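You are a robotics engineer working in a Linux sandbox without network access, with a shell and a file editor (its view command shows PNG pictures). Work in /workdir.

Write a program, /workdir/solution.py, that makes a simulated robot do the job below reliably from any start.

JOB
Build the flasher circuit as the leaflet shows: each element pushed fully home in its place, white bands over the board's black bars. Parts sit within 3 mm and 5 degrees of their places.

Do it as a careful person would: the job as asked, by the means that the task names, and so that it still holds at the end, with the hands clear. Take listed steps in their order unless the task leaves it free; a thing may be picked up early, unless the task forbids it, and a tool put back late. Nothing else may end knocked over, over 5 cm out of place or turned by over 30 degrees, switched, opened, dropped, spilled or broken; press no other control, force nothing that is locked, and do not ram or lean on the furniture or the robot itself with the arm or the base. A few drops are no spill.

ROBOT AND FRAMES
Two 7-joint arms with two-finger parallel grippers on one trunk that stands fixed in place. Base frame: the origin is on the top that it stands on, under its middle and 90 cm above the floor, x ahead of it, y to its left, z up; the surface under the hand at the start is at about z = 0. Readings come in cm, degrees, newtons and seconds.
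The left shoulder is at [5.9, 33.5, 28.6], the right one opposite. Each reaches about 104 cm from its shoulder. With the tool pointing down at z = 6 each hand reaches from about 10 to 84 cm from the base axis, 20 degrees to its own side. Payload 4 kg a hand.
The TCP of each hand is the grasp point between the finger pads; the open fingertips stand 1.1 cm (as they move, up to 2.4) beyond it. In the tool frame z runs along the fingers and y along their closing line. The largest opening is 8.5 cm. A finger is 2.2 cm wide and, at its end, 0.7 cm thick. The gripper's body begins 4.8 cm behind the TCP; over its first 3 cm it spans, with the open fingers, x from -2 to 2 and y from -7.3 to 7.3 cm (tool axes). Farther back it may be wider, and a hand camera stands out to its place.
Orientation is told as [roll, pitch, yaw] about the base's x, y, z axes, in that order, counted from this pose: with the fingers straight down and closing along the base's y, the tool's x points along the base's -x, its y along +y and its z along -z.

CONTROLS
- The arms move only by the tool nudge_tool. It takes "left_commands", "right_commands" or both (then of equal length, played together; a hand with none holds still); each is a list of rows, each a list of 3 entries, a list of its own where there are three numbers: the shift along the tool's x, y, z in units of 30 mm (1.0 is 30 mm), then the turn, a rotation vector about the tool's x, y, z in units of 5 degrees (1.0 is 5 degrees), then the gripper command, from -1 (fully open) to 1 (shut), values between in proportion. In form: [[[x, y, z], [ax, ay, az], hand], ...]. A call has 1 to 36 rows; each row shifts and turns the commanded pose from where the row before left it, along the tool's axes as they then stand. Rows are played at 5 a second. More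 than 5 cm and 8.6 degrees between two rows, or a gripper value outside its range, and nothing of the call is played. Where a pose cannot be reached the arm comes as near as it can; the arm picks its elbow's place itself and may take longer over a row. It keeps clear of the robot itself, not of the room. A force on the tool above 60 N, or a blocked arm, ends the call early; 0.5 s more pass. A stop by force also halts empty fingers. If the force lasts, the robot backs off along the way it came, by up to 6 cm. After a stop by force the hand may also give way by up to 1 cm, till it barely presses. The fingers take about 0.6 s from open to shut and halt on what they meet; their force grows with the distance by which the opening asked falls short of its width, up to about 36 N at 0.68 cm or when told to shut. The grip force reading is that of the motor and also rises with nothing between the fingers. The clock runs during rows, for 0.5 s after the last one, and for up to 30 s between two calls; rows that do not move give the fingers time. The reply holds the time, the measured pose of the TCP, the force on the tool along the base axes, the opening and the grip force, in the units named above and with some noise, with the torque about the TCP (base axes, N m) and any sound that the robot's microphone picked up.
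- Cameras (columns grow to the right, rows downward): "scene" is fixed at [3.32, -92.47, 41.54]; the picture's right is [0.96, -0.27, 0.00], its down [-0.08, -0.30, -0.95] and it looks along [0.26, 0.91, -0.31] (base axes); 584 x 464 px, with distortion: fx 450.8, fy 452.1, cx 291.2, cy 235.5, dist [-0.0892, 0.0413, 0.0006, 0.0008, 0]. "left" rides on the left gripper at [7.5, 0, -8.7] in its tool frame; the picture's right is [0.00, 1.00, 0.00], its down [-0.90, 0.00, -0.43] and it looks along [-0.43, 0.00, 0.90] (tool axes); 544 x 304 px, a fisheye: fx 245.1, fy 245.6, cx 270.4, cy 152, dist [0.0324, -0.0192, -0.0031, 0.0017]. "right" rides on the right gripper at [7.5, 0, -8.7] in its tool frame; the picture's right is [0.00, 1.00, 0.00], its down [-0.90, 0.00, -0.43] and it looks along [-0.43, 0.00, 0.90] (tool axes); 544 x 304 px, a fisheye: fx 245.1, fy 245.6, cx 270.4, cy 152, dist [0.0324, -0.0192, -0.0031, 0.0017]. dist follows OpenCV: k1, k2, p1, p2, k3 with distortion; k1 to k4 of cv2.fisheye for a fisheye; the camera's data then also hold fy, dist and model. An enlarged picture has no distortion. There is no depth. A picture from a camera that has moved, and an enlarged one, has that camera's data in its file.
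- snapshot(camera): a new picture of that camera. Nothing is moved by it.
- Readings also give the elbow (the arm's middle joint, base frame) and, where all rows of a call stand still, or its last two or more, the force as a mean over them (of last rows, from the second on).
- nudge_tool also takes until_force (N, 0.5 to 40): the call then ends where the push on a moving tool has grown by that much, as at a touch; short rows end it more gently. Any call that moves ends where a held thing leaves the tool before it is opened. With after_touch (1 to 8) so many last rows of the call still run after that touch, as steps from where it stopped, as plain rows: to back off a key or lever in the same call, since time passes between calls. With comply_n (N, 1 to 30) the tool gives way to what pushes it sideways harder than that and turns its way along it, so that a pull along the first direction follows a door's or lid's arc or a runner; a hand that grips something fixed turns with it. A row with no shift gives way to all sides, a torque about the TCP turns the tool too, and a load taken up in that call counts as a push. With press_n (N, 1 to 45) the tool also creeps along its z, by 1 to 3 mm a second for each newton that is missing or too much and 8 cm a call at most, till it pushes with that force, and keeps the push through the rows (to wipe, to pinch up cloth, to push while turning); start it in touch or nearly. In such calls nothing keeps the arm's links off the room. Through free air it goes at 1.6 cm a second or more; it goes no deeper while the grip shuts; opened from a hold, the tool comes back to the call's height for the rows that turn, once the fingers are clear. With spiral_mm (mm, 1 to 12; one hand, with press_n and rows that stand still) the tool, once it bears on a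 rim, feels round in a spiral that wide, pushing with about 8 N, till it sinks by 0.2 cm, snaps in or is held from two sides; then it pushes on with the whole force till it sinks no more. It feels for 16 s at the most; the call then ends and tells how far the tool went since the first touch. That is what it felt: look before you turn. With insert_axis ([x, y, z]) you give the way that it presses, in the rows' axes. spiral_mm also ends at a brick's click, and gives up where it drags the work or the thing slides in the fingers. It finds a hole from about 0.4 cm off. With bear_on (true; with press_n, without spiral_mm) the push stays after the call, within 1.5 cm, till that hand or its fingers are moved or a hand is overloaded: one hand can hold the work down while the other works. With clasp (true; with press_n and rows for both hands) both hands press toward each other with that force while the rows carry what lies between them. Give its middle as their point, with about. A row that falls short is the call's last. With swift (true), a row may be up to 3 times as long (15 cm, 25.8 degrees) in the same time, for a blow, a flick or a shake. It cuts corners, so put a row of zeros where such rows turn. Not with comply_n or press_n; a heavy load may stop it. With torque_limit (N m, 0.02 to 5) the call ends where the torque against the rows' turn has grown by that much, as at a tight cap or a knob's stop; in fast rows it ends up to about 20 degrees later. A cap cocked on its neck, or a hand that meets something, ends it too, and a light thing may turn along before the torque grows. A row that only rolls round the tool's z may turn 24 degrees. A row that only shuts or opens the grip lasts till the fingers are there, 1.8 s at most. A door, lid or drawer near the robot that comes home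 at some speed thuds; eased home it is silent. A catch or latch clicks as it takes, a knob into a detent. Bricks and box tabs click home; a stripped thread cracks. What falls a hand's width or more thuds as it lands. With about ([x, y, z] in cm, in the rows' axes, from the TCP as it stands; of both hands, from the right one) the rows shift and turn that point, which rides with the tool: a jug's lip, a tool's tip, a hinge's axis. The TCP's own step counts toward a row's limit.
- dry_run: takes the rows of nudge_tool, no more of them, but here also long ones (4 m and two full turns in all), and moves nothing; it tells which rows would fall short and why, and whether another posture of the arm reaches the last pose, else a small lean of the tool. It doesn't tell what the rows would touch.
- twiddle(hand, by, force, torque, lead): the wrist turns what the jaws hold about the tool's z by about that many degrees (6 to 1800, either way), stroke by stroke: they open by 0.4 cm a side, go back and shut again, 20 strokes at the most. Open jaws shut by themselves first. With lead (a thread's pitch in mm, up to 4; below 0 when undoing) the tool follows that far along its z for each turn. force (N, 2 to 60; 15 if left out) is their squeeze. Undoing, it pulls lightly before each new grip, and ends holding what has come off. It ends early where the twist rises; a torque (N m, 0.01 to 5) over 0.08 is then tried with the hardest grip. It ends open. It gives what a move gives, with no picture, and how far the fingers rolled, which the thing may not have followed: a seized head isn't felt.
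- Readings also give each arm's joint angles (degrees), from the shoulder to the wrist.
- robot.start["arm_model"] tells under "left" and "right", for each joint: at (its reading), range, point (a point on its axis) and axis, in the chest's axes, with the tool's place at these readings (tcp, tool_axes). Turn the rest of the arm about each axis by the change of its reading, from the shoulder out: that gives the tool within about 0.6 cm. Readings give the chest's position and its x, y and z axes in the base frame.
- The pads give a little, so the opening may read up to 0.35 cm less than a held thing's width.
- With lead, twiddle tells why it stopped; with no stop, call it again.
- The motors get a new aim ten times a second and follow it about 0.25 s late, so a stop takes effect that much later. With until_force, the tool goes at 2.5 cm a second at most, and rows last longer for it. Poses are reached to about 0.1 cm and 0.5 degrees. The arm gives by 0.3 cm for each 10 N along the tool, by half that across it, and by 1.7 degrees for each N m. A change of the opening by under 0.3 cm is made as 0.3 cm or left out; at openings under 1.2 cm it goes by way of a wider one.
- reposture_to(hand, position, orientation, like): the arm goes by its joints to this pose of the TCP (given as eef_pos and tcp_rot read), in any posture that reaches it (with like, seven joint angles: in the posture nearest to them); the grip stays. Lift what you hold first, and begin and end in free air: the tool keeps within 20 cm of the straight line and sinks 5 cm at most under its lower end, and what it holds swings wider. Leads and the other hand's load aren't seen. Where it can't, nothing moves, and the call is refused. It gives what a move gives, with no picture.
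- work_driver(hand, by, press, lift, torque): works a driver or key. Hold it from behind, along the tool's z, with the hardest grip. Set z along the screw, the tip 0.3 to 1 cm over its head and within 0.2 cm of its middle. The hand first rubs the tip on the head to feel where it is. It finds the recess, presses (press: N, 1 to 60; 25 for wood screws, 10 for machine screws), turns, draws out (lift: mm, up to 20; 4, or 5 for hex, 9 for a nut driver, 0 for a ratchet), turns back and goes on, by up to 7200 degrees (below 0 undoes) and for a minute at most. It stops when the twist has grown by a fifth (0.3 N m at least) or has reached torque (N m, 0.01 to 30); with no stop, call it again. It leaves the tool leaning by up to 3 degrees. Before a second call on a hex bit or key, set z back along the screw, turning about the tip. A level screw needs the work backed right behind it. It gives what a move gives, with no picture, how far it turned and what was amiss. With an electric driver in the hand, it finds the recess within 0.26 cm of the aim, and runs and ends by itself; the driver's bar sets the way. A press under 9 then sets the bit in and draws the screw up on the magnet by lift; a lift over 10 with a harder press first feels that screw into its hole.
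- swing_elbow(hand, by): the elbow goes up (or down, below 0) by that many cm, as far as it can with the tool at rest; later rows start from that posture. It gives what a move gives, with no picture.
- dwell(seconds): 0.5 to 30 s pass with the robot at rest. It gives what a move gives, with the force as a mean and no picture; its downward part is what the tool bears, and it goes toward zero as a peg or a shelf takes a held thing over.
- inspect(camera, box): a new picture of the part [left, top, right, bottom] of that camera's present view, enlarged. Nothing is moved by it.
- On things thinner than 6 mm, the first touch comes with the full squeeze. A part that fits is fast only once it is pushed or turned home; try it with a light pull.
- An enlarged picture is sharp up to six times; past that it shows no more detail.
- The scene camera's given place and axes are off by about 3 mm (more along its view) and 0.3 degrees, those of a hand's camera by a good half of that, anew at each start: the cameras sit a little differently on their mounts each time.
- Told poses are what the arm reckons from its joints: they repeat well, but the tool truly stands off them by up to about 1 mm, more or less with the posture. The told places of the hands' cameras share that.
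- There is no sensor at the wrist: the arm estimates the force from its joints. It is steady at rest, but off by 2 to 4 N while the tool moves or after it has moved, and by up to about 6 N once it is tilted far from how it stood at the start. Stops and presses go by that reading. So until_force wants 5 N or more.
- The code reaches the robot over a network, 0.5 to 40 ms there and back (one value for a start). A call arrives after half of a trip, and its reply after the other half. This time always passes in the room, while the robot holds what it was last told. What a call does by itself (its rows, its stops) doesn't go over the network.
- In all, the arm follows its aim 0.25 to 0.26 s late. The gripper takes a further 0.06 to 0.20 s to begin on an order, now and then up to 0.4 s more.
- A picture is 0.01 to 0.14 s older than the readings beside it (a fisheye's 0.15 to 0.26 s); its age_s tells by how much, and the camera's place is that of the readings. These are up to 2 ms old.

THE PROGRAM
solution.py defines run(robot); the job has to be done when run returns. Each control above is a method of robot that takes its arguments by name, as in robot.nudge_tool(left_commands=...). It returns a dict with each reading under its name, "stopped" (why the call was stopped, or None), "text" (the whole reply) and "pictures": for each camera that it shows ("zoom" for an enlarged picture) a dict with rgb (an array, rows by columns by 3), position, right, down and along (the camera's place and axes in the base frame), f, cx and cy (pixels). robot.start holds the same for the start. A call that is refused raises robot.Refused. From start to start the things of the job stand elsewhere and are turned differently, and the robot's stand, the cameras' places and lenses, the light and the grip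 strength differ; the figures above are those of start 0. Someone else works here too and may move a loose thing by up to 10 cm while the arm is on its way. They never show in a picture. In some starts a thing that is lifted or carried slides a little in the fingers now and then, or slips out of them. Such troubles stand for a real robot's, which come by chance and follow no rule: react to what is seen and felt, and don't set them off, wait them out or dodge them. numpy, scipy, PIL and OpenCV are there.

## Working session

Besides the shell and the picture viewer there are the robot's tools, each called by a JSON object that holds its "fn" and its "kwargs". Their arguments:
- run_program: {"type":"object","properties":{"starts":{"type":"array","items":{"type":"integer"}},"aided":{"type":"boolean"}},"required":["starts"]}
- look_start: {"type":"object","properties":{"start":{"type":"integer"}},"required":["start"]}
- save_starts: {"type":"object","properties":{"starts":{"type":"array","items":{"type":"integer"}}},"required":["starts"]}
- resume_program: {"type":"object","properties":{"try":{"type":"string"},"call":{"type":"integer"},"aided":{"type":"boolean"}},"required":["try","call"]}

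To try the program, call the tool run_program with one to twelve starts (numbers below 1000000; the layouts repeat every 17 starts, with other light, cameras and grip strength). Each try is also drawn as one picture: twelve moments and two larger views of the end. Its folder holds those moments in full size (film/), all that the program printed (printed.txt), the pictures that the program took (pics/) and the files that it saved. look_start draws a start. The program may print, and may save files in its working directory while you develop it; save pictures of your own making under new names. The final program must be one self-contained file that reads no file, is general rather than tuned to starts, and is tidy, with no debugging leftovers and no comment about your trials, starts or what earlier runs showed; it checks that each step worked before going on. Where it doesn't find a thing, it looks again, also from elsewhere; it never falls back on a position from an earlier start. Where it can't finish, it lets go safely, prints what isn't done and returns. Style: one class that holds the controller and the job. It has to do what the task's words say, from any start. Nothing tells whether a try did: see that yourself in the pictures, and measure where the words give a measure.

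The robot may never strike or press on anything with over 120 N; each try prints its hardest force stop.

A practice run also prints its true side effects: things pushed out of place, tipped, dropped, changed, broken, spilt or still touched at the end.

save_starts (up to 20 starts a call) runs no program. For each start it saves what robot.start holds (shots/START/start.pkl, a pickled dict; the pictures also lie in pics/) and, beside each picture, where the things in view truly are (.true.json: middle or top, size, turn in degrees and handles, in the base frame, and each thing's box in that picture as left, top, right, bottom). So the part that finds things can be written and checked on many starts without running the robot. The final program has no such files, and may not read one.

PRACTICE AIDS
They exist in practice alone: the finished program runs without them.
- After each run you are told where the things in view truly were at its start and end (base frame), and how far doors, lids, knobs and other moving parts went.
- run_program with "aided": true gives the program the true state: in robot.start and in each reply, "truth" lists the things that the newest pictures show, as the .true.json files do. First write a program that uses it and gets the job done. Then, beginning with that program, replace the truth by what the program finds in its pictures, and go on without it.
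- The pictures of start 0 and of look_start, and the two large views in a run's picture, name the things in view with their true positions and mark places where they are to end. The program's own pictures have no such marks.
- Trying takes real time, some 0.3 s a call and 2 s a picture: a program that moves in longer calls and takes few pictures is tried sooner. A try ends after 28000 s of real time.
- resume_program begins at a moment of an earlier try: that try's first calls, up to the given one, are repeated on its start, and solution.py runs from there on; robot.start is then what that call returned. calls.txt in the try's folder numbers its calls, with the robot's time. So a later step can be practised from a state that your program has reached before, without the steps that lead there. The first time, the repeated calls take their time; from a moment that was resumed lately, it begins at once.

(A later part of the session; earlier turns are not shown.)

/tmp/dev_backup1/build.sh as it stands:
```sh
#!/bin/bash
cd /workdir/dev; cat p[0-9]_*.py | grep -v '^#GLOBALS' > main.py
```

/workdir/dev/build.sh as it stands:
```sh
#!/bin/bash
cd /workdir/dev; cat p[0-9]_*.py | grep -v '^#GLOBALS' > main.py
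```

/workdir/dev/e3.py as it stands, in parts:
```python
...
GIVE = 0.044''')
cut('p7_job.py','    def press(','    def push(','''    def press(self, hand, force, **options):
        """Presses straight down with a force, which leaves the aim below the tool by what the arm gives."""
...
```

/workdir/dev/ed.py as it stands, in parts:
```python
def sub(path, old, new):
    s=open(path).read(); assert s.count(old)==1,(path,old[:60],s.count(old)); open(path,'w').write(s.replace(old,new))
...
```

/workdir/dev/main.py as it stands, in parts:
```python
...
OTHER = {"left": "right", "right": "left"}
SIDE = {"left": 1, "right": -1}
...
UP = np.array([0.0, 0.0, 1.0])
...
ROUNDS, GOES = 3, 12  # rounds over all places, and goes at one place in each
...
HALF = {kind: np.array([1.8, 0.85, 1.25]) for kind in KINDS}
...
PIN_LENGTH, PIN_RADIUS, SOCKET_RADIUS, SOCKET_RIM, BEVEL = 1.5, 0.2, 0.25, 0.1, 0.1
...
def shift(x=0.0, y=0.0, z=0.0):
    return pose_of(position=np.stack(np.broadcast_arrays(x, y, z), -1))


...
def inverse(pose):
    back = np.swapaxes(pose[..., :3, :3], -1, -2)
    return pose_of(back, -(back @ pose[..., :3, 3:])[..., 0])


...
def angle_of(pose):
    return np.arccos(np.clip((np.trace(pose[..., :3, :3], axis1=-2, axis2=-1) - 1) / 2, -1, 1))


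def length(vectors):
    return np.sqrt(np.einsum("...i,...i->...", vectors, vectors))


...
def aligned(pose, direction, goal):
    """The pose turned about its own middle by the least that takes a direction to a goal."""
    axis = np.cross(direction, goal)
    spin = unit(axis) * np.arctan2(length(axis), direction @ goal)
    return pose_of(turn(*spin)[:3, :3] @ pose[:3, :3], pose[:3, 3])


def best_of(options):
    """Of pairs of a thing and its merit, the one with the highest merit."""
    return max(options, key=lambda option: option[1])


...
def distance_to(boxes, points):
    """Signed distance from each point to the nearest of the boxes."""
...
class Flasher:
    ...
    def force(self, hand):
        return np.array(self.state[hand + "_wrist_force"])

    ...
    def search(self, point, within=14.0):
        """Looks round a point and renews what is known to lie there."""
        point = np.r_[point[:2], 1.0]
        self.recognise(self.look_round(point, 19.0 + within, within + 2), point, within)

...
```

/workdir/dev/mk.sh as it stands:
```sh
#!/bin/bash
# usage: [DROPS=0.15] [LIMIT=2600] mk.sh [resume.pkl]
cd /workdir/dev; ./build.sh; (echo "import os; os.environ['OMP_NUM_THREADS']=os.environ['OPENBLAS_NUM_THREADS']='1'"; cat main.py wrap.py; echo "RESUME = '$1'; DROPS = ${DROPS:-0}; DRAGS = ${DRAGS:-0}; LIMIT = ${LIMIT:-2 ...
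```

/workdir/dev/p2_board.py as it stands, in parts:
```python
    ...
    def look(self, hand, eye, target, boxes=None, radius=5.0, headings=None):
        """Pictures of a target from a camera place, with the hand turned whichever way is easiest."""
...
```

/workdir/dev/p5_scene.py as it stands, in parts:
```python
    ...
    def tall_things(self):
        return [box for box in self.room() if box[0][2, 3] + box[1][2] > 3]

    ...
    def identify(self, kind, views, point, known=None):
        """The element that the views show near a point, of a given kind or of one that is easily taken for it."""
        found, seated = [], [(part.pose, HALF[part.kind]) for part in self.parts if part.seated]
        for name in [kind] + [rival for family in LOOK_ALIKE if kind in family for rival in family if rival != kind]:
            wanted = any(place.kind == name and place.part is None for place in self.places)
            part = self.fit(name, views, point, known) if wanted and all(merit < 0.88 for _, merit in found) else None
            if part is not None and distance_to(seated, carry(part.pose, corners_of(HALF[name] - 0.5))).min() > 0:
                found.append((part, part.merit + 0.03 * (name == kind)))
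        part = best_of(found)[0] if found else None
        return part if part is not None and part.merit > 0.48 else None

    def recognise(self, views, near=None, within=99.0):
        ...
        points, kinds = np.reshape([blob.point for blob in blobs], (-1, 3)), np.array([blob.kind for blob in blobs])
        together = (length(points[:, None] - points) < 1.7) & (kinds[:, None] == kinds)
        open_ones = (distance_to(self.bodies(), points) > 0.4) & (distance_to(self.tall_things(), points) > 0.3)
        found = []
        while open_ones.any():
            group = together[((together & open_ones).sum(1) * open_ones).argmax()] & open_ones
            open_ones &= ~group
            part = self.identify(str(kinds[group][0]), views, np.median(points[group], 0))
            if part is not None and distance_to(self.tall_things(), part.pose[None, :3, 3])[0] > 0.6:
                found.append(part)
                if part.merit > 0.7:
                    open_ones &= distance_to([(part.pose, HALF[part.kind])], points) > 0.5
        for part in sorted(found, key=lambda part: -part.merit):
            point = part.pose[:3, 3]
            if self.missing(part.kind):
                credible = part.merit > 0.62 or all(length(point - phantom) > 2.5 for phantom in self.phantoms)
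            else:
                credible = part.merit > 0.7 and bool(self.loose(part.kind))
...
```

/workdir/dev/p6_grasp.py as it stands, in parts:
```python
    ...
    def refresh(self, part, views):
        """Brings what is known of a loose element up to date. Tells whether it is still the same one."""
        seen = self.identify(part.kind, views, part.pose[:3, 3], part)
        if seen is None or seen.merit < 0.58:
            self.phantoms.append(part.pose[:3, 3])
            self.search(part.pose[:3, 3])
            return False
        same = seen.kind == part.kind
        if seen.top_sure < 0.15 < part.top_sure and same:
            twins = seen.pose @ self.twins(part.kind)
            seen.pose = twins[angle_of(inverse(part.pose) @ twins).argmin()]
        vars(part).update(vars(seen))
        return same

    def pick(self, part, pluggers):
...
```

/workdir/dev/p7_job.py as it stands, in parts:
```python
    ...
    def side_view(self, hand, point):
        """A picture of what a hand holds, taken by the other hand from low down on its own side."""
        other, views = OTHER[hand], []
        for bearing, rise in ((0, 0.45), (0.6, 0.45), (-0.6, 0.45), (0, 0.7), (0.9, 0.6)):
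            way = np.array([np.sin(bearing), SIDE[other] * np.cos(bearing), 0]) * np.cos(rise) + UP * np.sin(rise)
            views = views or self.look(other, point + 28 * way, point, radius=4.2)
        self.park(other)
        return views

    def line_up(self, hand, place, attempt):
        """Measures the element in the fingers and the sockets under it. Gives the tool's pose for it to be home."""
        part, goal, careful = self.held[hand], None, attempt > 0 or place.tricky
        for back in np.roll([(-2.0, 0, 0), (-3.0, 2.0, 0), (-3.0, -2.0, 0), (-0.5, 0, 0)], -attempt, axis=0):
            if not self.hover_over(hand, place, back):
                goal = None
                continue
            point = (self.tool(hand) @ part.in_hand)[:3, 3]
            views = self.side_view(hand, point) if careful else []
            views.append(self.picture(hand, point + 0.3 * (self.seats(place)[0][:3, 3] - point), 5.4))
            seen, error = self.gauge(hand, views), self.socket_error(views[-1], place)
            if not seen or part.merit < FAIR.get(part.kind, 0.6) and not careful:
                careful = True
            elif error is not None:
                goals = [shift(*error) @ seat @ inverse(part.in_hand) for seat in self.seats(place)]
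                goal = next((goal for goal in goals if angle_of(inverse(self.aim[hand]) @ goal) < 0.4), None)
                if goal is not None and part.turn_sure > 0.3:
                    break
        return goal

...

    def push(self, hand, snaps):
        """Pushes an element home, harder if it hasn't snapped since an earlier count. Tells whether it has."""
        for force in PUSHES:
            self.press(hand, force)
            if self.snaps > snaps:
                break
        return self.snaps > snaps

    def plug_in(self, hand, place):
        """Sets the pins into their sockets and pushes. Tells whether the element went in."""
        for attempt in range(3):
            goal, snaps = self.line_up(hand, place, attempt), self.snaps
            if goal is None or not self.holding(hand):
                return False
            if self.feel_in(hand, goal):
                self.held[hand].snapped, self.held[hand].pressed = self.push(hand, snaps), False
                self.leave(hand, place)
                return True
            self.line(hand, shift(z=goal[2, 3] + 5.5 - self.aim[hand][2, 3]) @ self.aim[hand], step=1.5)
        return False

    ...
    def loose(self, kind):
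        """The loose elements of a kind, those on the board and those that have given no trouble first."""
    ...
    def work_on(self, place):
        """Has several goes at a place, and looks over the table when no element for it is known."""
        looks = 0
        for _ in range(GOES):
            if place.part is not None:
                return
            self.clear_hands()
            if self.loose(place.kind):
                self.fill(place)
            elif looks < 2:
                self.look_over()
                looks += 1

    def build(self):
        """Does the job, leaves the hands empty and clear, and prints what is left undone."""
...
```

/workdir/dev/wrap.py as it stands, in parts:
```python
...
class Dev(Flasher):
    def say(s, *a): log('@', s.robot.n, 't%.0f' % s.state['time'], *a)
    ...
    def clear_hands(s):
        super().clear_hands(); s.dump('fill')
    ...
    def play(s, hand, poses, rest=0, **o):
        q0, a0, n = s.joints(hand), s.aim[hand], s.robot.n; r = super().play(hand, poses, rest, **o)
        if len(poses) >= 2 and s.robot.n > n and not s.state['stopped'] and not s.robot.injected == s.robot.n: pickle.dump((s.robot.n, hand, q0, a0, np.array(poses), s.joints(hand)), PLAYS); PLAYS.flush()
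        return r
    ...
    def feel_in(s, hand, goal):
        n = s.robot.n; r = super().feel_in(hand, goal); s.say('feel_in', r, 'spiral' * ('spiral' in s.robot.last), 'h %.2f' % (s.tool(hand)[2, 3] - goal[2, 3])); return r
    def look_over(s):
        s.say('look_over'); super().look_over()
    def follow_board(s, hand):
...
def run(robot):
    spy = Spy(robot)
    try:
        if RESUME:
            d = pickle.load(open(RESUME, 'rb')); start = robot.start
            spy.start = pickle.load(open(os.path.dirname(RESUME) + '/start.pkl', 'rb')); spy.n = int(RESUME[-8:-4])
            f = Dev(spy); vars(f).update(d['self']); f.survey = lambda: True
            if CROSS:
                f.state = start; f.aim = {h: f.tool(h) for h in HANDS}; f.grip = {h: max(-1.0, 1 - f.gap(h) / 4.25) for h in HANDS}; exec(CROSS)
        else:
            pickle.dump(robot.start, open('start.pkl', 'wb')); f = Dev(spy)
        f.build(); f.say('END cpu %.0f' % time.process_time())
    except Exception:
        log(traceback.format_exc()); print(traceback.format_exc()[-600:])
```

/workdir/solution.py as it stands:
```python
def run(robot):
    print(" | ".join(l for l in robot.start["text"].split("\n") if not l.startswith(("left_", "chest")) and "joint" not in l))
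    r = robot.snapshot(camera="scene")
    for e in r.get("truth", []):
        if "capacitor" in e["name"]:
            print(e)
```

{"fn": "resume_program", "kwargs": {"try": "022_start51007", "call": 164, "aided": true}}

```text
start 51007: the program ran to its end; ended at 279 s after 1 calls; force stops 0; side effects: flasher cap2 is still touched; picture: runs/028_start51007/film.png
truly, at the start (base frame, cm): plug-in transistor middle [23.2, 28.5, 2.0], turned -68.0 degrees; plug-in transistor middle [45.5, -32.3, 2.5], turned 0.0 degrees; plug-in capacitor middle [54.4, 24.6, 0.9], turned 106.0 degrees; plug-in capacitor middle [17.2, -33.3, 0.9], turned 143.0 degrees; yellow resistor middle [19.7, 21.8, 0.9], turned 13.0 degrees; yellow resistor middle [19.6, -5.7, 0.9], turned 27.0 degrees; blue resistor middle [49.0, -4.3, 0.9], turned 83.0 degrees; blue resistor middle [37.1, -37.2, 0.9], turned -2.0 degrees; red lamp module middle [12.5, 9.4, 0.9], turned -151.0 degrees; green lamp module middle [49.7, -20.4, 0.9], turned 65.0 degrees; bridging plug middle [11.4, -11.4, 0.9], turned 52.0 degrees; bridging plug middle [54.9, -33.9, 0.9], turned 28.0 degrees; bridging plug middle [37.6, 27.4, 0.9], turned -49.0 degrees; plug-in fuse middle [13.3, -5.3, 0.9], turned 95.0 degrees; plug-in diode middle [49.7, -12.8, 0.9], turned 19.0 degrees; plug-in switch middle [17.1, 1.4, 0.9], turned -64.0 degrees
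truly, at the end (base frame, cm): plug-in transistor middle [29.7, 1.5, 3.0], turned -90.0 degrees; plug-in transistor middle [29.7, -18.7, 3.0], turned -90.0 degrees; plug-in capacitor middle [33.9, -3.5, 4.4], turned -90.0 degrees; plug-in capacitor middle [17.2, -33.3, 0.9], turned 143.0 degrees; yellow resistor middle [19.7, 21.8, 0.9], turned 13.0 degrees; yellow resistor middle [19.6, -5.7, 0.9], turned 27.0 degrees; blue resistor middle [49.0, -4.3, 0.9], turned 83.0 degrees; blue resistor middle [37.1, -37.2, 0.9], turned -2.0 degrees; red lamp module middle [12.5, 9.4, 0.9], turned -151.0 degrees; green lamp module middle [49.7, -20.4, 0.9], turned 65.0 degrees; bridging plug middle [11.4, -11.4, 0.9], turned 52.0 degrees; bridging plug middle [54.9, -33.9, 0.9], turned 28.0 degrees; bridging plug middle [37.6, 27.4, 0.9], turned -49.0 degrees; plug-in fuse middle [13.3, -5.3, 0.9], turned 95.0 degrees; plug-in diode middle [49.7, -12.8, 0.9], turned 19.0 degrees; plug-in switch middle [17.1, 1.4, 0.9], turned -64.0 degrees
time: 278.7 | right_eef_pos: [33.79, -3.68, 7.32] | right_tcp_rot: [-0.3, -1.9, 89.8] | right_wrist_force: [-3.6, -4.4, 19.2] | right_mean force: [-3.26, -4.1, 17.02] | right_moment: [0.1, 0.2, 0.11] | right_finger_gap: 1.72 | right_grasp_force: 44.9 | right_elbow: [14.59, -9.89, 62.71]
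{'name': 'plug-in capacitor', 'centre': [33.9, -3.5, 4.4], 'size': [3.6, 1.7, 4.0], 'yaw': -90.0, 'tilt': 2, 'foot_top_z': [2.3, 6.4]}
{'name': 'plug-in capacitor', 'centre': [17.2, -33.3, 0.9], 'size': [3.6, 1.7, 4.0], 'yaw': 143.0, 'tilt': 90, 'foot_top_z': [0.0, 1.7]}
```

{"fn": "resume_program", "kwargs": {"try": "022_start51007", "call": 165, "aided": true}}

```text
start 51007: the program ran to its end; ended at 281 s after 1 calls; force stops 0; side effects: flasher cap2 is still touched; picture: runs/029_start51007/film.png
truly, at the start (base frame, cm): plug-in transistor middle [23.2, 28.5, 2.0], turned -68.0 degrees; plug-in transistor middle [45.5, -32.3, 2.5], turned 0.0 degrees; plug-in capacitor middle [54.4, 24.6, 0.9], turned 106.0 degrees; plug-in capacitor middle [17.2, -33.3, 0.9], turned 143.0 degrees; yellow resistor middle [19.7, 21.8, 0.9], turned 13.0 degrees; yellow resistor middle [19.6, -5.7, 0.9], turned 27.0 degrees; blue resistor middle [49.0, -4.3, 0.9], turned 83.0 degrees; blue resistor middle [37.1, -37.2, 0.9], turned -2.0 degrees; red lamp module middle [12.5, 9.4, 0.9], turned -151.0 degrees; green lamp module middle [49.7, -20.4, 0.9], turned 65.0 degrees; bridging plug middle [11.4, -11.4, 0.9], turned 52.0 degrees; bridging plug middle [54.9, -33.9, 0.9], turned 28.0 degrees; bridging plug middle [37.6, 27.4, 0.9], turned -49.0 degrees; plug-in fuse middle [13.3, -5.3, 0.9], turned 95.0 degrees; plug-in diode middle [49.7, -12.8, 0.9], turned 19.0 degrees; plug-in switch middle [17.1, 1.4, 0.9], turned -64.0 degrees
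truly, at the end (base frame, cm): plug-in transistor middle [29.7, 1.5, 3.0], turned -90.0 degrees; plug-in transistor middle [29.7, -18.7, 3.0], turned -90.0 degrees; plug-in capacitor middle [33.9, -3.7, 3.5], turned -90.0 degrees; plug-in capacitor middle [17.2, -33.3, 0.9], turned 143.0 degrees; yellow resistor middle [19.7, 21.8, 0.9], turned 13.0 degrees; yellow resistor middle [19.6, -5.7, 0.9], turned 27.0 degrees; blue resistor middle [49.0, -4.3, 0.9], turned 83.0 degrees; blue resistor middle [37.1, -37.2, 0.9], turned -2.0 degrees; red lamp module middle [12.5, 9.4, 0.9], turned -151.0 degrees; green lamp module middle [49.7, -20.4, 0.9], turned 65.0 degrees; bridging plug middle [11.4, -11.4, 0.9], turned 52.0 degrees; bridging plug middle [54.9, -33.9, 0.9], turned 28.0 degrees; bridging plug middle [37.6, 27.4, 0.9], turned -49.0 degrees; plug-in fuse middle [13.3, -5.3, 0.9], turned 95.0 degrees; plug-in diode middle [49.7, -12.8, 0.9], turned 19.0 degrees; plug-in switch middle [17.1, 1.4, 0.9], turned -64.0 degrees
time: 281.2 | right_eef_pos: [33.66, -4.04, 6.46] | right_tcp_rot: [-2.5, -4.4, 90.1] | right_wrist_force: [0.6, 1.0, 2.0] | right_mean force: [-1.04, -2.84, 9.12] | right_moment: [0.08, -0.12, 0.21] | right_finger_gap: 1.72 | right_grasp_force: 44.9 | right_elbow: [15.09, -10.89, 63.21] | the right tool went since the first touch: [-0.12, -0.36, -0.86] | stopped in row 8 (right hand): it sank and bears again, or is held from two sides; the commanded pose is now the measured one
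{'name': 'plug-in capacitor', 'centre': [33.9, -3.7, 3.5], 'size': [3.6, 1.7, 4.0], 'yaw': -90.0, 'tilt': 4, 'foot_top_z': [1.4, 5.7]}
{'name': 'plug-in capacitor', 'centre': [17.2, -33.3, 0.9], 'size': [3.6, 1.7, 4.0], 'yaw': 143.0, 'tilt': 90, 'foot_top_z': [0.0, 1.7]}
```

{"fn": "resume_program", "kwargs": {"try": "022_start51007", "call": 166, "aided": true}}

```text
start 51007: the program ran to its end; ended at 283 s after 1 calls; force stops 0; side effects: flasher cap2 is still touched; picture: runs/030_start51007/film.png
truly, at the start (base frame, cm): plug-in transistor middle [23.2, 28.5, 2.0], turned -68.0 degrees; plug-in transistor middle [45.5, -32.3, 2.5], turned 0.0 degrees; plug-in capacitor middle [54.4, 24.6, 0.9], turned 106.0 degrees; plug-in capacitor middle [17.2, -33.3, 0.9], turned 143.0 degrees; yellow resistor middle [19.7, 21.8, 0.9], turned 13.0 degrees; yellow resistor middle [19.6, -5.7, 0.9], turned 27.0 degrees; blue resistor middle [49.0, -4.3, 0.9], turned 83.0 degrees; blue resistor middle [37.1, -37.2, 0.9], turned -2.0 degrees; red lamp module middle [12.5, 9.4, 0.9], turned -151.0 degrees; green lamp module middle [49.7, -20.4, 0.9], turned 65.0 degrees; bridging plug middle [11.4, -11.4, 0.9], turned 52.0 degrees; bridging plug middle [54.9, -33.9, 0.9], turned 28.0 degrees; bridging plug middle [37.6, 27.4, 0.9], turned -49.0 degrees; plug-in fuse middle [13.3, -5.3, 0.9], turned 95.0 degrees; plug-in diode middle [49.7, -12.8, 0.9], turned 19.0 degrees; plug-in switch middle [17.1, 1.4, 0.9], turned -64.0 degrees
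truly, at the end (base frame, cm): plug-in transistor middle [29.7, 1.5, 3.0], turned -90.0 degrees; plug-in transistor middle [29.7, -18.7, 3.0], turned -90.0 degrees; plug-in capacitor middle [33.9, -3.7, 3.1], turned -90.0 degrees; plug-in capacitor middle [17.2, -33.3, 0.9], turned 143.0 degrees; yellow resistor middle [19.7, 21.8, 0.9], turned 13.0 degrees; yellow resistor middle [19.6, -5.7, 0.9], turned 27.0 degrees; blue resistor middle [49.0, -4.3, 0.9], turned 83.0 degrees; blue resistor middle [37.1, -37.2, 0.9], turned -2.0 degrees; red lamp module middle [12.5, 9.4, 0.9], turned -151.0 degrees; green lamp module middle [49.7, -20.4, 0.9], turned 65.0 degrees; bridging plug middle [11.4, -11.4, 0.9], turned 52.0 degrees; bridging plug middle [54.9, -33.9, 0.9], turned 28.0 degrees; bridging plug middle [37.6, 27.4, 0.9], turned -49.0 degrees; plug-in fuse middle [13.3, -5.3, 0.9], turned 95.0 degrees; plug-in diode middle [49.7, -12.8, 0.9], turned 19.0 degrees; plug-in switch middle [17.1, 1.4, 0.9], turned -64.0 degrees
time: 283.3 | right_eef_pos: [33.69, -3.95, 5.93] | right_tcp_rot: [-2.3, -4.5, 90.1] | right_wrist_force: [-4.4, -2.1, 27.8] | right_mean force: [-4.25, -3.05, 26.24] | right_moment: [-0.13, 0.12, 0.11] | right_finger_gap: 1.72 | right_grasp_force: 44.9 | right_elbow: [15.59, -10.69, 62.91] | heard: snap
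{'name': 'plug-in capacitor', 'centre': [33.9, -3.7, 3.1], 'size': [3.6, 1.7, 4.0], 'yaw': -90.0, 'tilt': 2, 'foot_top_z': [1.0, 5.1]}
{'name': 'plug-in capacitor', 'centre': [17.2, -33.3, 0.9], 'size': [3.6, 1.7, 4.0], 'yaw': 143.0, 'tilt': 90, 'foot_top_z': [0.0, 1.7]}
```

```bash
cd /workdir/runs; cat > /tmp/g2.py <<'E'
import glob,re,os,numpy as np,collections
C=collections.Counter(); rots=[]
for log in sorted(glob.glob('/workdir/runs/0*_start*/log.txt')):
    if int(log.split('/')[-2][:3])<12: continue
    sp=None; last=None
    for l in open(log):
        if 'spiral_mm' in l: last=l
        if ' feel_in True' in l:
            sp='spiral' in l
            if sp:
                m=re.search(r't[\d.]+ \[(.*?)\] \[(.*?)\]',last); rots.append([float(x) for x in m.group(2).split(',')[:2]])
        if ' judge ' in l and sp is not None:
            m=re.search(r'tilt \d+/(\d+)',l)
            C[(sp,l.split()[4],m and int(m.group(1)))]+=1; sp=None
for k in sorted(C,key=str): print(k,C[k])
print(np.round(np.sort(np.linalg.norm(rots,axis=1)),1))
E
python3 /tmp/g2.py
```

```text
(False, 'gone', 0) 11
(False, 'gone', 1) 2
(False, 'home', 0) 280
(False, 'home', 1) 15
(False, 'home', 180) 1
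(True, 'gone', 0) 6
(True, 'gone', 1) 1
(True, 'high', 0) 1
(True, 'high', 1) 7
(True, 'high', 2) 2
(True, 'high', 3) 2
(True, 'home', 0) 247
(True, 'home', 1) 65
(True, 'home', 2) 3
(True, 'home', 3) 1
[0.  0.1 0.1 0.1 0.1 0.1 0.1 0.2 0.2 0.2 0.2 0.2 0.2 0.2 0.2 0.2 0.2 0.2
 0.2 0.2 0.2 0.2 0.2 0.2 0.2 0.3 0.3 0.3 0.3 0.3 0.3 0.3 0.3 0.3 0.3 0.3
 0.3 0.3 0.3 0.3 0.3 0.3 0.3 0.3 0.3 0.4 0.4 0.4 0.4 0.4 0.4 0.4 0.4 0.4
 0.4 0.4 0.4 0.4 0.4 0.4 0.4 0.4 0.4 0.4 0.4 0.4 0.4 0.4 0.4 0.4 0.4 0.4
 0.5 0.5 0.5 0.5 0.5 0.5 0.5 0.5 0.5 0.5 0.5 0.5 0.5 0.5 0.5 0.5 0.5 0.5
 0.5 0.5 0.5 0.5 0.5 0.5 0.5 0.5 0.5 0.5 0.5 0.5 0.6 0.6 0.6 0.6 0.6 0.6
 0.6 0.6 0.6 0.6 0.6 0.6 0.6 0.6 0.6 0.6 0.6 0.6 0.6 0.6 0.6 0.6 0.6 0.6
 0.6 0.6 0.6 0.6 0.7 0.7 0.7 0.7 0.7 0.7 0.7 0.7 0.7 0.7 0.7 0.7 0.7 0.7
 0.7 0.7 0.7 0.7 0.7 0.7 0.7 0.7 0.7 0.8 0.8 0.8 0.8 0.8 0.8 0.8 0.8 0.8
 0.8 0.8 0.8 0.8 0.8 0.8 0.8 0.8 0.9 0.9 0.9 0.9 0.9 0.9 0.9 0.9 0.9 0.9
 0.9 0.9 0.9 0.9 0.9 0.9 1.  1.  1.  1.  1.  1.  1.  1.  1.  1.  1.  1.
 1.  1.  1.  1.1 1.1 1.1 1.1 1.1 1.1 1.1 1.1 1.1 1.1 1.1 1.1 1.1 1.1 1.1
 1.2 1.2 1.2 1.2 1.2 1.2 1.2 1.2 1.2 1.2 1.2 1.2 1.3 1.3 1.3 1.3 1.3 1.3
 1.3 1.3 1.3 1.3 1.4 1.4 1.4 1.4 1.4 1.4 1.4 1.4 1.4 1.4 1.4 1.4 1.5 1.5
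 1.5 1.5 1.5 1.5 1.5 1.5 1.5 1.5 1.5 1.6 1.6 1.6 1.6 1.6 1.6 1.6 1.7 1.7
 1.7 1.7 1.8 1.8 1.8 1.8 1.8 1.8 1.8 1.8 1.8 1.8 1.9 1.9 1.9 1.9 2.  2.
 2.1 2.1 2.1 2.1 2.1 2.1 2.1 2.1 2.2 2.2 2.2 2.2 2.3 2.4 2.4 2.4 2.5 2.5
 2.5 2.6 2.6 2.6 2.7 2.7 2.7 2.9 2.9 3.  3.1 3.2 3.2 3.3 3.3 3.5 3.7 3.8
 3.8 3.9 4.  4.  4.  4.1 4.3 4.3 4.4 4.4 4.5]
```

```bash
cd /workdir/runs; sed -i 's/<12: continue/<15: continue/' /tmp/g2.py; python3 /tmp/g2.py; grep -l "judge home.*tilt 0/180" */log.txt; grep -h -B12 "judge home.*tilt 0/180" */log.txt | grep "^@" | cut -c1-200
```

```text
(False, 'gone', 0) 10
(False, 'gone', 1) 2
(False, 'home', 0) 260
(False, 'home', 1) 12
(False, 'home', 180) 1
(True, 'gone', 0) 3
(True, 'gone', 1) 1
(True, 'high', 0) 1
(True, 'high', 1) 7
(True, 'high', 2) 2
(True, 'high', 3) 1
(True, 'home', 0) 127
(True, 'home', 1) 42
(True, 'home', 2) 3
[0.  0.1 0.1 0.2 0.2 0.2 0.2 0.2 0.2 0.2 0.2 0.2 0.2 0.2 0.2 0.2 0.3 0.3
 0.3 0.3 0.3 0.3 0.3 0.3 0.3 0.3 0.4 0.4 0.4 0.4 0.4 0.4 0.4 0.4 0.4 0.4
 0.4 0.4 0.5 0.5 0.5 0.5 0.5 0.5 0.5 0.5 0.5 0.5 0.5 0.5 0.5 0.5 0.5 0.5
 0.5 0.5 0.5 0.5 0.6 0.6 0.6 0.6 0.6 0.6 0.6 0.6 0.6 0.6 0.6 0.6 0.7 0.7
 0.7 0.7 0.7 0.7 0.7 0.7 0.7 0.7 0.7 0.7 0.7 0.7 0.8 0.8 0.8 0.8 0.8 0.8
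 0.8 0.9 0.9 0.9 0.9 0.9 0.9 1.  1.  1.  1.  1.  1.1 1.1 1.1 1.1 1.1 1.1
 1.1 1.1 1.1 1.2 1.2 1.2 1.2 1.2 1.3 1.3 1.3 1.3 1.3 1.3 1.4 1.4 1.4 1.4
 1.4 1.4 1.4 1.4 1.4 1.5 1.5 1.5 1.5 1.5 1.5 1.5 1.5 1.6 1.6 1.6 1.6 1.7
 1.7 1.7 1.7 1.8 1.8 1.8 1.8 1.9 1.9 1.9 2.  2.1 2.1 2.1 2.1 2.1 2.1 2.2
 2.2 2.2 2.3 2.4 2.4 2.5 2.5 2.6 2.7 2.9 3.  3.2 3.2 3.3 3.3 3.5 3.8 3.8
 3.9 4.  4.1 4.3 4.4 4.4 4.5]
015_start56/log.txt
@ 115 t178 feel_in True  h 0.66
@ 120 t186 plug_in True False
@ 121 t186 judge home m 0.82 h -0.17 turn 0.10 err [ 0.1  -0.07 -1.4 ] tilt 0/180
@ 912 t1687 judge home m 1.01 h 0.06 turn 1.00 err [ 0.03 -0.01  0.  ] tilt 0/0
@ 912 t1687 judge home m 1.04 h -0.05 turn 1.00 err [ 0.01 -0.06  0.  ] tilt 0/0
@ 912 t1687 judge home m 1.02 h -0.02 turn 1.00 err [ 0.02 -0.06  0.  ] tilt 0/0
@ 912 t1687 judge home m 1.06 h 0.05 turn 2.48 err [ 0.03 -0.01 -0.05] tilt 0/0
@ 912 t1687 judge home m 0.74 h -0.08 turn 1.00 err [ 0.01 -0.07 -0.  ] tilt 0/0
@ 912 t1687 judge home m 0.77 h -0.00 turn 1.00 err [ 0.02 -0.07 -0.  ] tilt 0/0
@ 918 t1695 judge home m 0.67 h -0.16 turn 0.10 err [ 0.1  -0.07 -1.4 ] tilt 0/180
```

```bash
cd /workdir/dev; python3 - <<'E'
from ed import *
# close look confirms a sure find
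sub('p5_scene.py', """        part = best_of(found)[0] if found else None
        return part if part is not None and part.merit > 0.48 else None
""", """        return best_of(found)[0] if found else None
""")
sub('p5_scene.py', """            if part is not None and distance_to(self.tall_things(), part.pose[None, :3, 3])[0] > 0.6:
""", """            if part is not None and part.merit > 0.48 and distance_to(self.tall_things(), part.pose[:3, 3]) > 0.6:
""")
sub('p6_grasp.py', """        \"\"\"Brings what is known of a loose element up to date. Tells whether it is still the same one.\"\"\"
        seen = self.identify(part.kind, views, part.pose[:3, 3], part)
        if seen is None or seen.merit < 0.58:
            self.phantoms.append(part.pose[:3, 3])
            self.search(part.pose[:3, 3])
            return False
        same = seen.kind == part.kind
""", """        \"\"\"Brings what is known of a loose element up to date. Tells whether it is still the same one.

        A faint likeness is enough where it bears out what was plainly seen before.
        \"\"\"
        seen = self.identify(part.kind, views, part.pose[:3, 3], part)
        same = seen is not None and seen.kind == part.kind
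        if same and seen.merit > 0.38 and part.merit > 0.62 and length(seen.pose[:3, 3] - part.pose[:3, 3]) < 0.4:
            seen.merit = max(seen.merit, part.merit)
        if seen is None or seen.merit < 0.58:
            self.phantoms.append(part.pose[:3, 3])
            self.search(part.pose[:3, 3])
            return False
""")
# side view at the faces
sub('p7_job.py', """        \"\"\"A picture of what a hand holds, taken by the other hand from low down on its own side.\"\"\"
        other, views = OTHER[hand], []
        for bearing, rise in ((0, 0.45), (0.6, 0.45), (-0.6, 0.45), (0, 0.7), (0.9, 0.6)):
            way = np.array([np.sin(bearing), SIDE[other] * np.cos(bearing), 0]) * np.cos(rise) + UP * np.sin(rise)
            views = views or self.look(other, point + 28 * way, point, radius=4.2)
""", """        \"\"\"A picture of what a hand holds, taken by the other hand from low down and as nearly face on as it can.\"\"\"
        other, views = OTHER[hand], []
        ways = [np.array([np.sin(bearing), SIDE[other] * np.cos(bearing), np.tan(rise)]) * np.cos(rise)
                for bearing, rise in ((0, 0.45), (0.6, 0.45), (-0.6, 0.45), (0, 0.75), (0.9, 0.6), (-0.9, 0.5))]
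        for way in sorted(ways, key=lambda way: -abs(way @ self.aim[hand][:3, 1])):
            views = views or self.look(other, point + 28 * way, point, radius=4.2)
""")
sub('p7_job.py', """                if goal is not None and part.turn_sure > 0.3:
""", """                if goal is not None and part.turn_sure > 0.3 and angle_of(inverse(self.aim[hand]) @ goal) < 0.15:
""")
sub('p7_job.py', """    def push(self, hand, snaps):
""", """    def straighten(self, hand):
        \"\"\"Sets an element upright about its pins, where feeling for the sockets has left it leaning.\"\"\"
        part = self.held[hand]
        pins = part.in_hand @ shift(z=-HALF[part.kind][2] - 0.7 * PIN_LENGTH)
        pose = self.aim[hand] @ pins
        if pose[2, 2] < np.cos(0.02):
            self.play(hand, [aligned(pose, pose[:3, 2], UP) @ inverse(pins)], rest=1)

    def push(self, hand, snaps):
""")
sub('p7_job.py', """            if self.feel_in(hand, goal):
""", """            if self.feel_in(hand, goal):
                self.straighten(hand)
""")
sub('p7_job.py', """        \"\"\"Has several goes at a place, and looks over the table when no element for it is known.\"\"\"
        looks = 0
        for _ in range(GOES):
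            if place.part is not None:
                return
            self.clear_hands()
            if self.loose(place.kind):
""", """        \"\"\"Has several goes at a place. Looks over the table halfway, and when no element for it is known.\"\"\"
        looks = 0
        for go in range(GOES):
            if place.part is not None:
                return
            self.clear_hands()
            if self.loose(place.kind) and go != GOES // 2:
""")
sub('wrap.py', """    def look_over(s):
""", """    def straighten(s, hand):
        n = s.robot.n; a = np.degrees(np.arccos(min(1, (s.aim[hand] @ s.held[hand].in_hand)[2, 2]))); super().straighten(hand); s.say('straighten', s.robot.n - n, 'lean %.1f' % a, s.force(hand))
    def look_over(s):
""")
sub('wrap.py', """f = Dev(spy)
        f.build()""", """f = Dev(spy); exec(CROSS)
        f.build()""")
E
grep -n "def look(" -A32 p2_board.py; grep -n "identify(" p*.py
CROSS="f.parts = [p for p in f.parts if p.seated or p.kind != 'link']; f.search(np.array([12, -2, 1.0]))" LIMIT=2000 ./mk.sh /workdir/runs/023_start888009/fill_0743.pkl
```

```text
184:    def look(self, hand, eye, target, boxes=None, radius=5.0, headings=None):
185-        """Pictures of a target from a camera place, with the hand turned whichever way is easiest."""
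186-        eye, options = np.asarray(eye, float), []
187-        for heading in np.arange(8) * np.pi / 4 if headings is None else headings:
188-            goal = self.tool_for(eye, target, heading)
189-            postures = self.postures(hand, goal, count=10)
190-            if len(postures):
191-                options.append((self.strain(hand, postures[:1])[0], goal, postures))
192-        for _, goal, postures in sorted(options, key=lambda option: option[0])[:2]:
193-            if self.travel(hand, goal, postures=postures):
194-                if boxes is None:
195-                    return [self.picture(hand, np.asarray(target, float), radius)]
196-                return [self.picture(hand, box=box) for box in boxes]
197-        return []
198-
199-    def find_board(self, hand):
200-        """Looks for the board from above, further and further afield."""
201-        for x, y in ((33, 0), (33, 15), (33, -15), (22, 0), (44, 0), (33, 30), (33, -30)):
202-            for view in self.look(hand, (x, y, 46), (x, y, 0), radius=20, headings=(0, np.pi)):
203-                board = self.spot_board(view)
204-                if board is not None:
205-                    self.board = board
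206-                    return view
207-        return None
208-
209-    def follow_board(self, hand):
210-        """Looks whether the board has been moved, and if so moves what is known of it and of its elements."""
211-        before = self.board
212-        view = self.find_board(hand)
213-        after, self.board = self.board, before
214-        if view is not None:
215-            old, new = (len(self.centre_marks(view, board, self.marks(), 0.3)[0]) for board in (before, after))
216-            if new >= old + 4 and angle_of(inverse(before) @ after) < 1:
p5_scene.py:91:    def identify(self, kind, views, point, known=None):
p5_scene.py:119:            part = self.identify(str(kinds[group][0]), views, np.median(points[group], 0))
p6_grasp.py:111:        seen = self.identify(part.kind, views, part.pose[:3, 3], part)
```

{"fn": "resume_program", "kwargs": {"try": "022_start888009", "call": 674, "aided": true}}

```text
start 888009: the program ran to its end; ended at 1452 s after 209 calls; force stops 0; side effects: none; picture: runs/031_start888009/film.png
truly, at the start (base frame, cm): plug-in transistor middle [19.6, 39.7, 2.0], turned 76.0 degrees; plug-in transistor middle [49.6, 13.8, 2.0], turned 128.0 degrees; plug-in capacitor middle [34.6, 49.9, 0.9], turned 172.0 degrees; plug-in capacitor middle [10.8, 12.0, 0.9], turned -108.0 degrees; yellow resistor middle [12.3, 23.1, 0.9], turned -124.0 degrees; yellow resistor middle [55.0, -13.2, 0.9], turned -68.0 degrees; blue resistor middle [48.8, 46.5, 0.9], turned -90.0 degrees; blue resistor middle [13.5, -9.0, 0.9], turned -160.0 degrees; red lamp module middle [48.9, 21.1, 0.9], turned -126.0 degrees; green lamp module middle [49.2, -2.5, 0.9], turned 50.0 degrees; bridging plug middle [41.1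, -17.2, 0.9], turned -155.0 degrees; bridging plug middle [37.7, -3.8, 1.4], turned 0.0 degrees; bridging plug middle [19.4, 8.0, 0.9], turned 145.0 degrees; plug-in fuse middle [18.9, 26.8, 0.9], turned 75.0 degrees; plug-in diode middle [48.4, 4.1, 0.9], turned -89.0 degrees; plug-in switch middle [48.8, 30.0, 0.9], turned 82.0 degrees
truly, at the end (base frame, cm): plug-in transistor middle [29.7, 1.3, 3.0], turned -90.0 degrees; plug-in transistor middle [29.7, 21.5, 3.0], turned -90.0 degrees; plug-in capacitor middle [33.9, 16.4, 3.0], turned -90.0 degrees; plug-in capacitor middle [33.9, 4.4, 3.0], turned 90.0 degrees; yellow resistor middle [36.7, 20.5, 3.0], turned 180.0 degrees; yellow resistor middle [36.7, 0.3, 3.0], turned 180.0 degrees; blue resistor middle [41.1, 12.6, 3.0], turned 180.0 degrees; blue resistor middle [41.1, 8.2, 3.0], turned 180.0 degrees; red lamp module middle [41.1, 20.5, 3.3], turned 180.0 degrees; green lamp module middle [41.1, 0.3, 3.3], turned 180.0 degrees; bridging plug middle [30.5, 12.6, 2.7], turned 0.0 degrees; bridging plug middle [30.5, 8.2, 2.7], turned 0.0 degrees; bridging plug middle [25.9, 24.3, 2.7], turned -90.0 degrees; plug-in fuse middle [32.3, 26.7, 3.0], turned 180.0 degrees; plug-in diode middle [36.7, 26.7, 3.0], turned 0.0 degrees; plug-in switch middle [41.1, 26.7, 3.0], turned 180.0 degrees
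```

```bash
cd /workdir/dev; grep "^@" ../runs/031_start888009/log.txt | cut -c1-170 | head -40; CROSS="[setattr(p, 'tricky', True) for p in f.places]" LIMIT=3000 ./mk.sh
```

```text
@ 750 t1113 recognise [12. -2.  1.] 16 link [ 8.3 -3.2  1.8] m0.76 err [0.02 0.01 0.  ] tilt 90/90
@ 753 t1123 FILL 12 link cpu 2
@ 753 t1123 plan [ 8.33 -3.16  1.8 ] right move cost 5.6 open 4.8 lean 15
@ 758 t1129 refresh True 758 link m 0.76 top 0.56 turn 1.00 level 1 err [0.14 0.03 0.  ] tilt 90/90
@ 758 t1129 plan [ 8.43 -3.13  1.8 ] right move cost 5.5 open 4.8 lean 15
@ 764 t1139 grab True 3.36
@ 769 t1149 put_down [ 16.72 -10.47   3.24]
@ 769 t1149 let_go 3.36 [ 16.72 -10.47   3.24]
@ 779 t1162 recognise [ 16.01 -11.6    1.  ] 16 link [ 16.1 -11.1   0.8] m0.87 err [ 0.09 -0.05 -0.05] tilt 90/90
@ 780 t1166 FILL 12 link cpu 3
@ 780 t1166 plan [ 16.14 -11.08   0.85] left pass cost 1.7 open 5.0 lean 0
@ 785 t1175 refresh True 785 link m 0.87 top 0.40 turn 1.00 level 1 err [ 0.2   0.1  -0.05] tilt 90/90
@ 785 t1175 plan [ 16.25 -10.94   0.85] left pass cost 1.5 open 5.0 lean 0
@ 792 t1185 grab True 3.6
@ 799 t1198 gauge True 2 m 0.74 top 0.54 turn 1.00 moved [-0.13 -0.05  0.23] [ 3.3 -0.1 -0.1] err [ 0.04  0.02 -0.14] tilt 42/45
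@ 806 t1210 hand_over True
@ 808 t1213 gauge True 1 m 0.59 top 0.32 turn 1.00 moved [-0.01 -0.03 -0.09] [-0.  -0.1  0. ] err [ 0.06  0.05 -0.07] tilt 0/2
@ 808 t1213 socket [-0.07 -0.07 -0.  ]
@ 814 t1222 feel_in True  h 0.36
@ 814 t1222 straighten 0 lean 0.3 [ 0.3 -6.3 17.5]
@ 819 t1229 plug_in True True
@ 820 t1229 socket [-0.06  0.   -0.  ]
@ 820 t1229 judge home m 0.81 h -0.14 turn 1.00 err [ 0.07  0.03 -0.  ] tilt 0/0
@ 821 t1234 FILL 13 switch cpu 5
@ 821 t1234 plan [49.49 29.91  0.85] left pass cost 2.1 open 5.0 lean 0
@ 828 t1244 refresh True 828 switch m 0.87 top 0.77 turn 1.00 level 1 err [ 0.03  0.04 -0.05] tilt 90/90
@ 828 t1244 plan [49.57 29.93  0.85] left pass cost 1.7 open 5.0 lean 0
@ 834 t1253 grab True 3.6
@ 840 t1265 gauge True 2 m 0.68 top 0.35 turn 1.00 moved [ 0.22  0.06 -0.08] [2.4 0.2 0.4] err [ 0.05  0.16 -0.04] tilt 47/45
@ 847 t1277 hand_over True
@ 849 t1283 gauge True 1 m 0.59 top 0.47 turn 1.00 moved [-0.03  0.03  0.04] [-0.  -0.7  0. ] err [ 0.06 -0.   -0.17] tilt 1/1
@ 849 t1283 socket [-0.07 -0.01 -0.  ]
@ 854 t1291 feel_in True  h 0.28
@ 854 t1291 straighten 0 lean 0.2 [-1.3 -6.  18.3]
@ 859 t1298 plug_in True True
@ 860 t1298 socket [-0.06 -0.03 -0.  ]
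@ 860 t1298 judge home m 0.64 h -0.15 turn 1.00 err [0.07 0.   0.  ] tilt 0/0
@ 863 t1307 FILL 14 diode cpu 6
@ 863 t1307 plan [47.8   4.11  0.85] right pass cost 1.1 open 5.0 lean 0
@ 868 t1313 refresh True 868 diode m 0.95 top 0.73 turn 0.00 level 1 err [ 0.03  0.02 -0.05] tilt 90/90
```

{"fn": "run_program", "kwargs": {"starts": [51000,620002,57,9], "aided": true}}

```text
start 51000: the program ran to its end; ended at 1397 s after 808 calls; force stops 0; side effects: none; picture: runs/032_start51000/film.png
truly, at the start (base frame, cm): plug-in transistor middle [42.3, 24.6, 2.0], turned -122.0 degrees; plug-in transistor middle [58.7, -33.3, 2.0], turned 161.0 degrees; plug-in capacitor middle [18.4, 28.4, 0.9], turned -51.0 degrees; plug-in capacitor middle [39.0, -36.5, 0.9], turned -82.0 degrees; yellow resistor middle [16.9, 7.2, 0.9], turned -44.0 degrees; yellow resistor middle [48.1, -37.6, 0.9], turned -136.0 degrees; blue resistor middle [54.8, 23.0, 0.9], turned 91.0 degrees; blue resistor middle [17.9, -12.7, 0.9], turned 60.0 degrees; red lamp module middle [16.5, -5.3, 0.9], turned 171.0 degrees; green lamp module middle [16.1, -21.2, 0.9], turned -131.0 degrees; bridging plug middle [24.0, -34.1, 2.2], turned 131.0 degrees; bridging plug middle [49.4, -8.0, 0.9], turned -38.0 degrees; bridging plug middle [9.6, 15.7, 0.9], turned 46.0 degrees; plug-in fuse middle [36.6, 28.3, 0.9], turned -96.0 degrees; plug-in diode middle [51.4, -26.2, 0.9], turned -79.0 degrees; plug-in switch middle [28.5, 30.7, 0.9], turned 22.0 degrees
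truly, at the end (base frame, cm): plug-in transistor middle [29.7, -18.7, 3.0], turned -90.0 degrees; plug-in transistor middle [29.7, 1.5, 3.0], turned -90.0 degrees; plug-in capacitor middle [33.9, -3.6, 3.0], turned -90.0 degrees; plug-in capacitor middle [33.9, -15.6, 3.0], turned 90.0 degrees; yellow resistor middle [36.7, -19.7, 3.0], turned 0.0 degrees; yellow resistor middle [36.7, 0.5, 3.0], turned 0.0 degrees; blue resistor middle [41.1, -11.8, 3.0], turned 0.0 degrees; blue resistor middle [41.1, -7.4, 3.0], turned -180.0 degrees; red lamp module middle [41.1, 0.5, 3.3], turned -180.0 degrees; green lamp module middle [41.1, -19.7, 3.3], turned -180.0 degrees; bridging plug middle [30.5, -7.4, 2.7], turned -180.0 degrees; bridging plug middle [30.5, -11.8, 2.7], turned -180.0 degrees; bridging plug middle [25.9, 4.3, 2.7], turned 90.0 degrees; plug-in fuse middle [32.3, 6.7, 3.0], turned -180.0 degrees; plug-in diode middle [36.7, 6.7, 3.0], turned 0.0 degrees; plug-in switch middle [41.1, 6.7, 3.0], turned 0.0 degrees

start 620002: the program ran to its end; ended at 1816 s after 1016 calls; force stops 0; side effects: none; picture: runs/032_start620002/film.png
truly, at the start (base frame, cm): plug-in transistor middle [47.1, 42.9, 2.3], turned 48.0 degrees; plug-in transistor middle [47.8, -13.5, 2.5], turned -1.0 degrees; plug-in capacitor middle [57.6, 42.9, 0.9], turned 179.0 degrees; plug-in capacitor middle [53.2, -12.6, 0.9], turned 47.0 degrees; yellow resistor middle [26.6, 45.8, 0.9], turned -31.0 degrees; yellow resistor middle [49.6, 6.7, 0.9], turned -118.0 degrees; blue resistor middle [7.1, 19.0, 0.9], turned 92.0 degrees; blue resistor middle [18.1, 20.8, 0.9], turned 2.0 degrees; red lamp module middle [37.6, 45.6, 0.9], turned -137.0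 degrees; green lamp module middle [10.1, -10.3, 0.9], turned -152.0 degrees; bridging plug middle [16.5, -7.7, 0.9], turned 101.0 degrees; bridging plug middle [41.6, -13.3, 2.2], turned -1.0 degrees; bridging plug middle [49.7, 15.5, 0.9], turned 103.0 degrees; plug-in fuse middle [15.3, 41.8, 0.9], turned -87.0 degrees; plug-in diode middle [48.9, -0.5, 0.9], turned 62.0 degrees; plug-in switch middle [31.6, 44.3, 0.9], turned 33.0 degrees
truly, at the end (base frame, cm): plug-in transistor middle [29.2, 21.2, 3.0], turned -89.0 degrees; plug-in transistor middle [29.7, 1.0, 3.0], turned -89.0 degrees; plug-in capacitor middle [33.8, 4.2, 3.0], turned 91.0 degrees; plug-in capacitor middle [33.5, 16.1, 3.0], turned -89.0 degrees; yellow resistor middle [36.7, 0.2, 3.0], turned 1.0 degrees; yellow resistor middle [36.3, 20.4, 3.0], turned -179.0 degrees; blue resistor middle [40.8, 12.5, 3.0], turned -179.0 degrees; blue resistor middle [40.9, 8.1, 3.0], turned 1.0 degrees; red lamp module middle [40.7, 20.5, 3.3], turned -179.0 degrees; green lamp module middle [41.1, 0.3, 3.3], turned -179.0 degrees; bridging plug middle [25.4, 23.9, 2.7], turned 91.0 degrees; bridging plug middle [30.2, 12.3, 2.7], turned 1.0 degrees; bridging plug middle [30.3, 7.9, 2.7], turned -179.0 degrees; plug-in fuse middle [31.7, 26.4, 3.0], turned 1.0 degrees; plug-in diode middle [36.1, 26.5, 3.0], turned 1.0 degrees; plug-in switch middle [40.5, 26.6, 3.0], turned -179.0 degrees
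The left hand missed the fuse and tries again.
The fuse did not go in and is put down for another go.

start 57: the program ran to its end; ended at 1614 s after 936 calls; force stops 0; side effects: none; picture: runs/032_start57/film.png
truly, at the start (base frame, cm): plug-in transistor middle [45.0, 46.6, 2.0], turned -74.0 degrees; plug-in transistor middle [45.5, -12.3, 2.5], turned 0.0 degrees; plug-in capacitor middle [50.2, 14.0, 0.9], turned 6.0 degrees; plug-in capacitor middle [49.7, 4.7, 0.9], turned -116.0 degrees; yellow resistor middle [52.6, 38.7, 0.9], turned -170.0 degrees; yellow resistor middle [37.4, -16.6, 0.9], turned 93.0 degrees; blue resistor middle [16.9, 25.4, 0.9], turned -133.0 degrees; blue resistor middle [57.2, -16.4, 0.9], turned -102.0 degrees; red lamp module middle [17.7, 41.7, 0.9], turned -72.0 degrees; green lamp module middle [12.7, -10.4, 0.9], turned 164.0 degrees; bridging plug middle [15.2, 0.0, 0.9], turned -76.0 degrees; bridging plug middle [19.6, 11.0, 0.9], turned 179.0 degrees; bridging plug middle [53.3, 44.9, 0.9], turned 80.0 degrees; plug-in fuse middle [34.5, 47.3, 0.9], turned -101.0 degrees; plug-in diode middle [12.0, 6.8, 0.9], turned -77.0 degrees; plug-in switch middle [49.4, 28.7, 0.9], turned 79.0 degrees
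truly, at the end (base frame, cm): plug-in transistor middle [29.7, 21.5, 3.0], turned -90.0 degrees; plug-in transistor middle [29.7, 1.3, 3.0], turned -90.0 degrees; plug-in capacitor middle [33.9, 4.4, 3.0], turned 90.0 degrees; plug-in capacitor middle [33.9, 16.4, 3.0], turned -90.0 degrees; yellow resistor middle [36.7, 20.5, 3.0], turned 180.0 degrees; yellow resistor middle [36.7, 0.3, 3.0], turned 0.0 degrees; blue resistor middle [41.1, 8.2, 3.0], turned 0.0 degrees; blue resistor middle [41.1, 12.6, 3.0], turned 180.0 degrees; red lamp module middle [41.1, 20.5, 3.3], turned 180.0 degrees; green lamp module middle [41.1, 0.3, 3.3], turned 180.0 degrees; bridging plug middle [25.9, 24.3, 2.7], turned 90.0 degrees; bridging plug middle [30.5, 12.6, 2.7], turned 0.0 degrees; bridging plug middle [30.5, 8.2, 2.7], turned 180.0 degrees; plug-in fuse middle [32.3, 26.7, 3.0], turned 0.0 degrees; plug-in diode middle [36.7, 26.7, 3.0], turned 0.0 degrees; plug-in switch middle [41.1, 26.7, 3.0], turned 180.0 degrees
The left hand missed the capacitor and tries again.
The blue resistor slipped out of the right hand and is looked for.
The fuse slipped out of the left hand and is looked for.

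start 9: the program ran to its end; ended at 1460 s after 842 calls; force stops 0; side effects: none; picture: runs/032_start9/film.png
truly, at the start (base frame, cm): plug-in transistor middle [51.5, 12.3, 1.8], turned 89.0 degrees; plug-in transistor middle [54.4, -33.3, 2.0], turned 96.0 degrees; plug-in capacitor middle [14.3, 3.9, 0.9], turned 66.0 degrees; plug-in capacitor middle [49.6, -20.3, 0.9], turned 62.0 degrees; yellow resistor middle [40.2, 30.0, 0.9], turned 33.0 degrees; yellow resistor middle [16.2, -10.9, 0.9], turned -83.0 degrees; blue resistor middle [21.0, 7.8, 0.9], turned -63.0 degrees; blue resistor middle [41.8, -37.0, 0.9], turned -166.0 degrees; red lamp module middle [56.7, 25.3, 0.9], turned 173.0 degrees; green lamp module middle [17.9, -36.6, 0.9], turned 32.0 degrees; bridging plug middle [17.3, -27.4, 0.9], turned -61.0 degrees; bridging plug middle [15.0, -17.8, 0.9], turned -116.0 degrees; bridging plug middle [14.3, 24.1, 0.9], turned -144.0 degrees; plug-in fuse middle [18.2, -5.1, 0.9], turned -101.0 degrees; plug-in diode middle [49.1, -10.2, 0.9], turned 146.0 degrees; plug-in switch middle [27.7, 31.2, 0.9], turned 107.0 degrees
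truly, at the end (base frame, cm): plug-in transistor middle [29.7, -18.7, 3.0], turned -90.0 degrees; plug-in transistor middle [29.7, 1.5, 3.0], turned -90.0 degrees; plug-in capacitor middle [33.9, -15.6, 3.0], turned 90.0 degrees; plug-in capacitor middle [33.9, -3.6, 3.0], turned -90.0 degrees; yellow resistor middle [36.7, -19.7, 3.0], turned 0.0 degrees; yellow resistor middle [36.7, 0.5, 3.0], turned 180.0 degrees; blue resistor middle [41.1, -11.8, 3.0], turned 0.0 degrees; blue resistor middle [41.1, -7.4, 3.0], turned 0.0 degrees; red lamp module middle [41.1, 0.5, 3.3], turned 180.0 degrees; green lamp module middle [41.1, -19.7, 3.3], turned 180.0 degrees; bridging plug middle [30.5, -7.4, 2.7], turned 180.0 degrees; bridging plug middle [30.5, -11.8, 2.7], turned 180.0 degrees; bridging plug middle [25.9, 4.3, 2.7], turned 90.0 degrees; plug-in fuse middle [32.3, 6.7, 3.0], turned 180.0 degrees; plug-in diode middle [36.7, 6.7, 3.0], turned 0.0 degrees; plug-in switch middle [41.1, 6.7, 3.0], turned 0.0 degrees
The switch slipped out of the left hand and is looked for.
```

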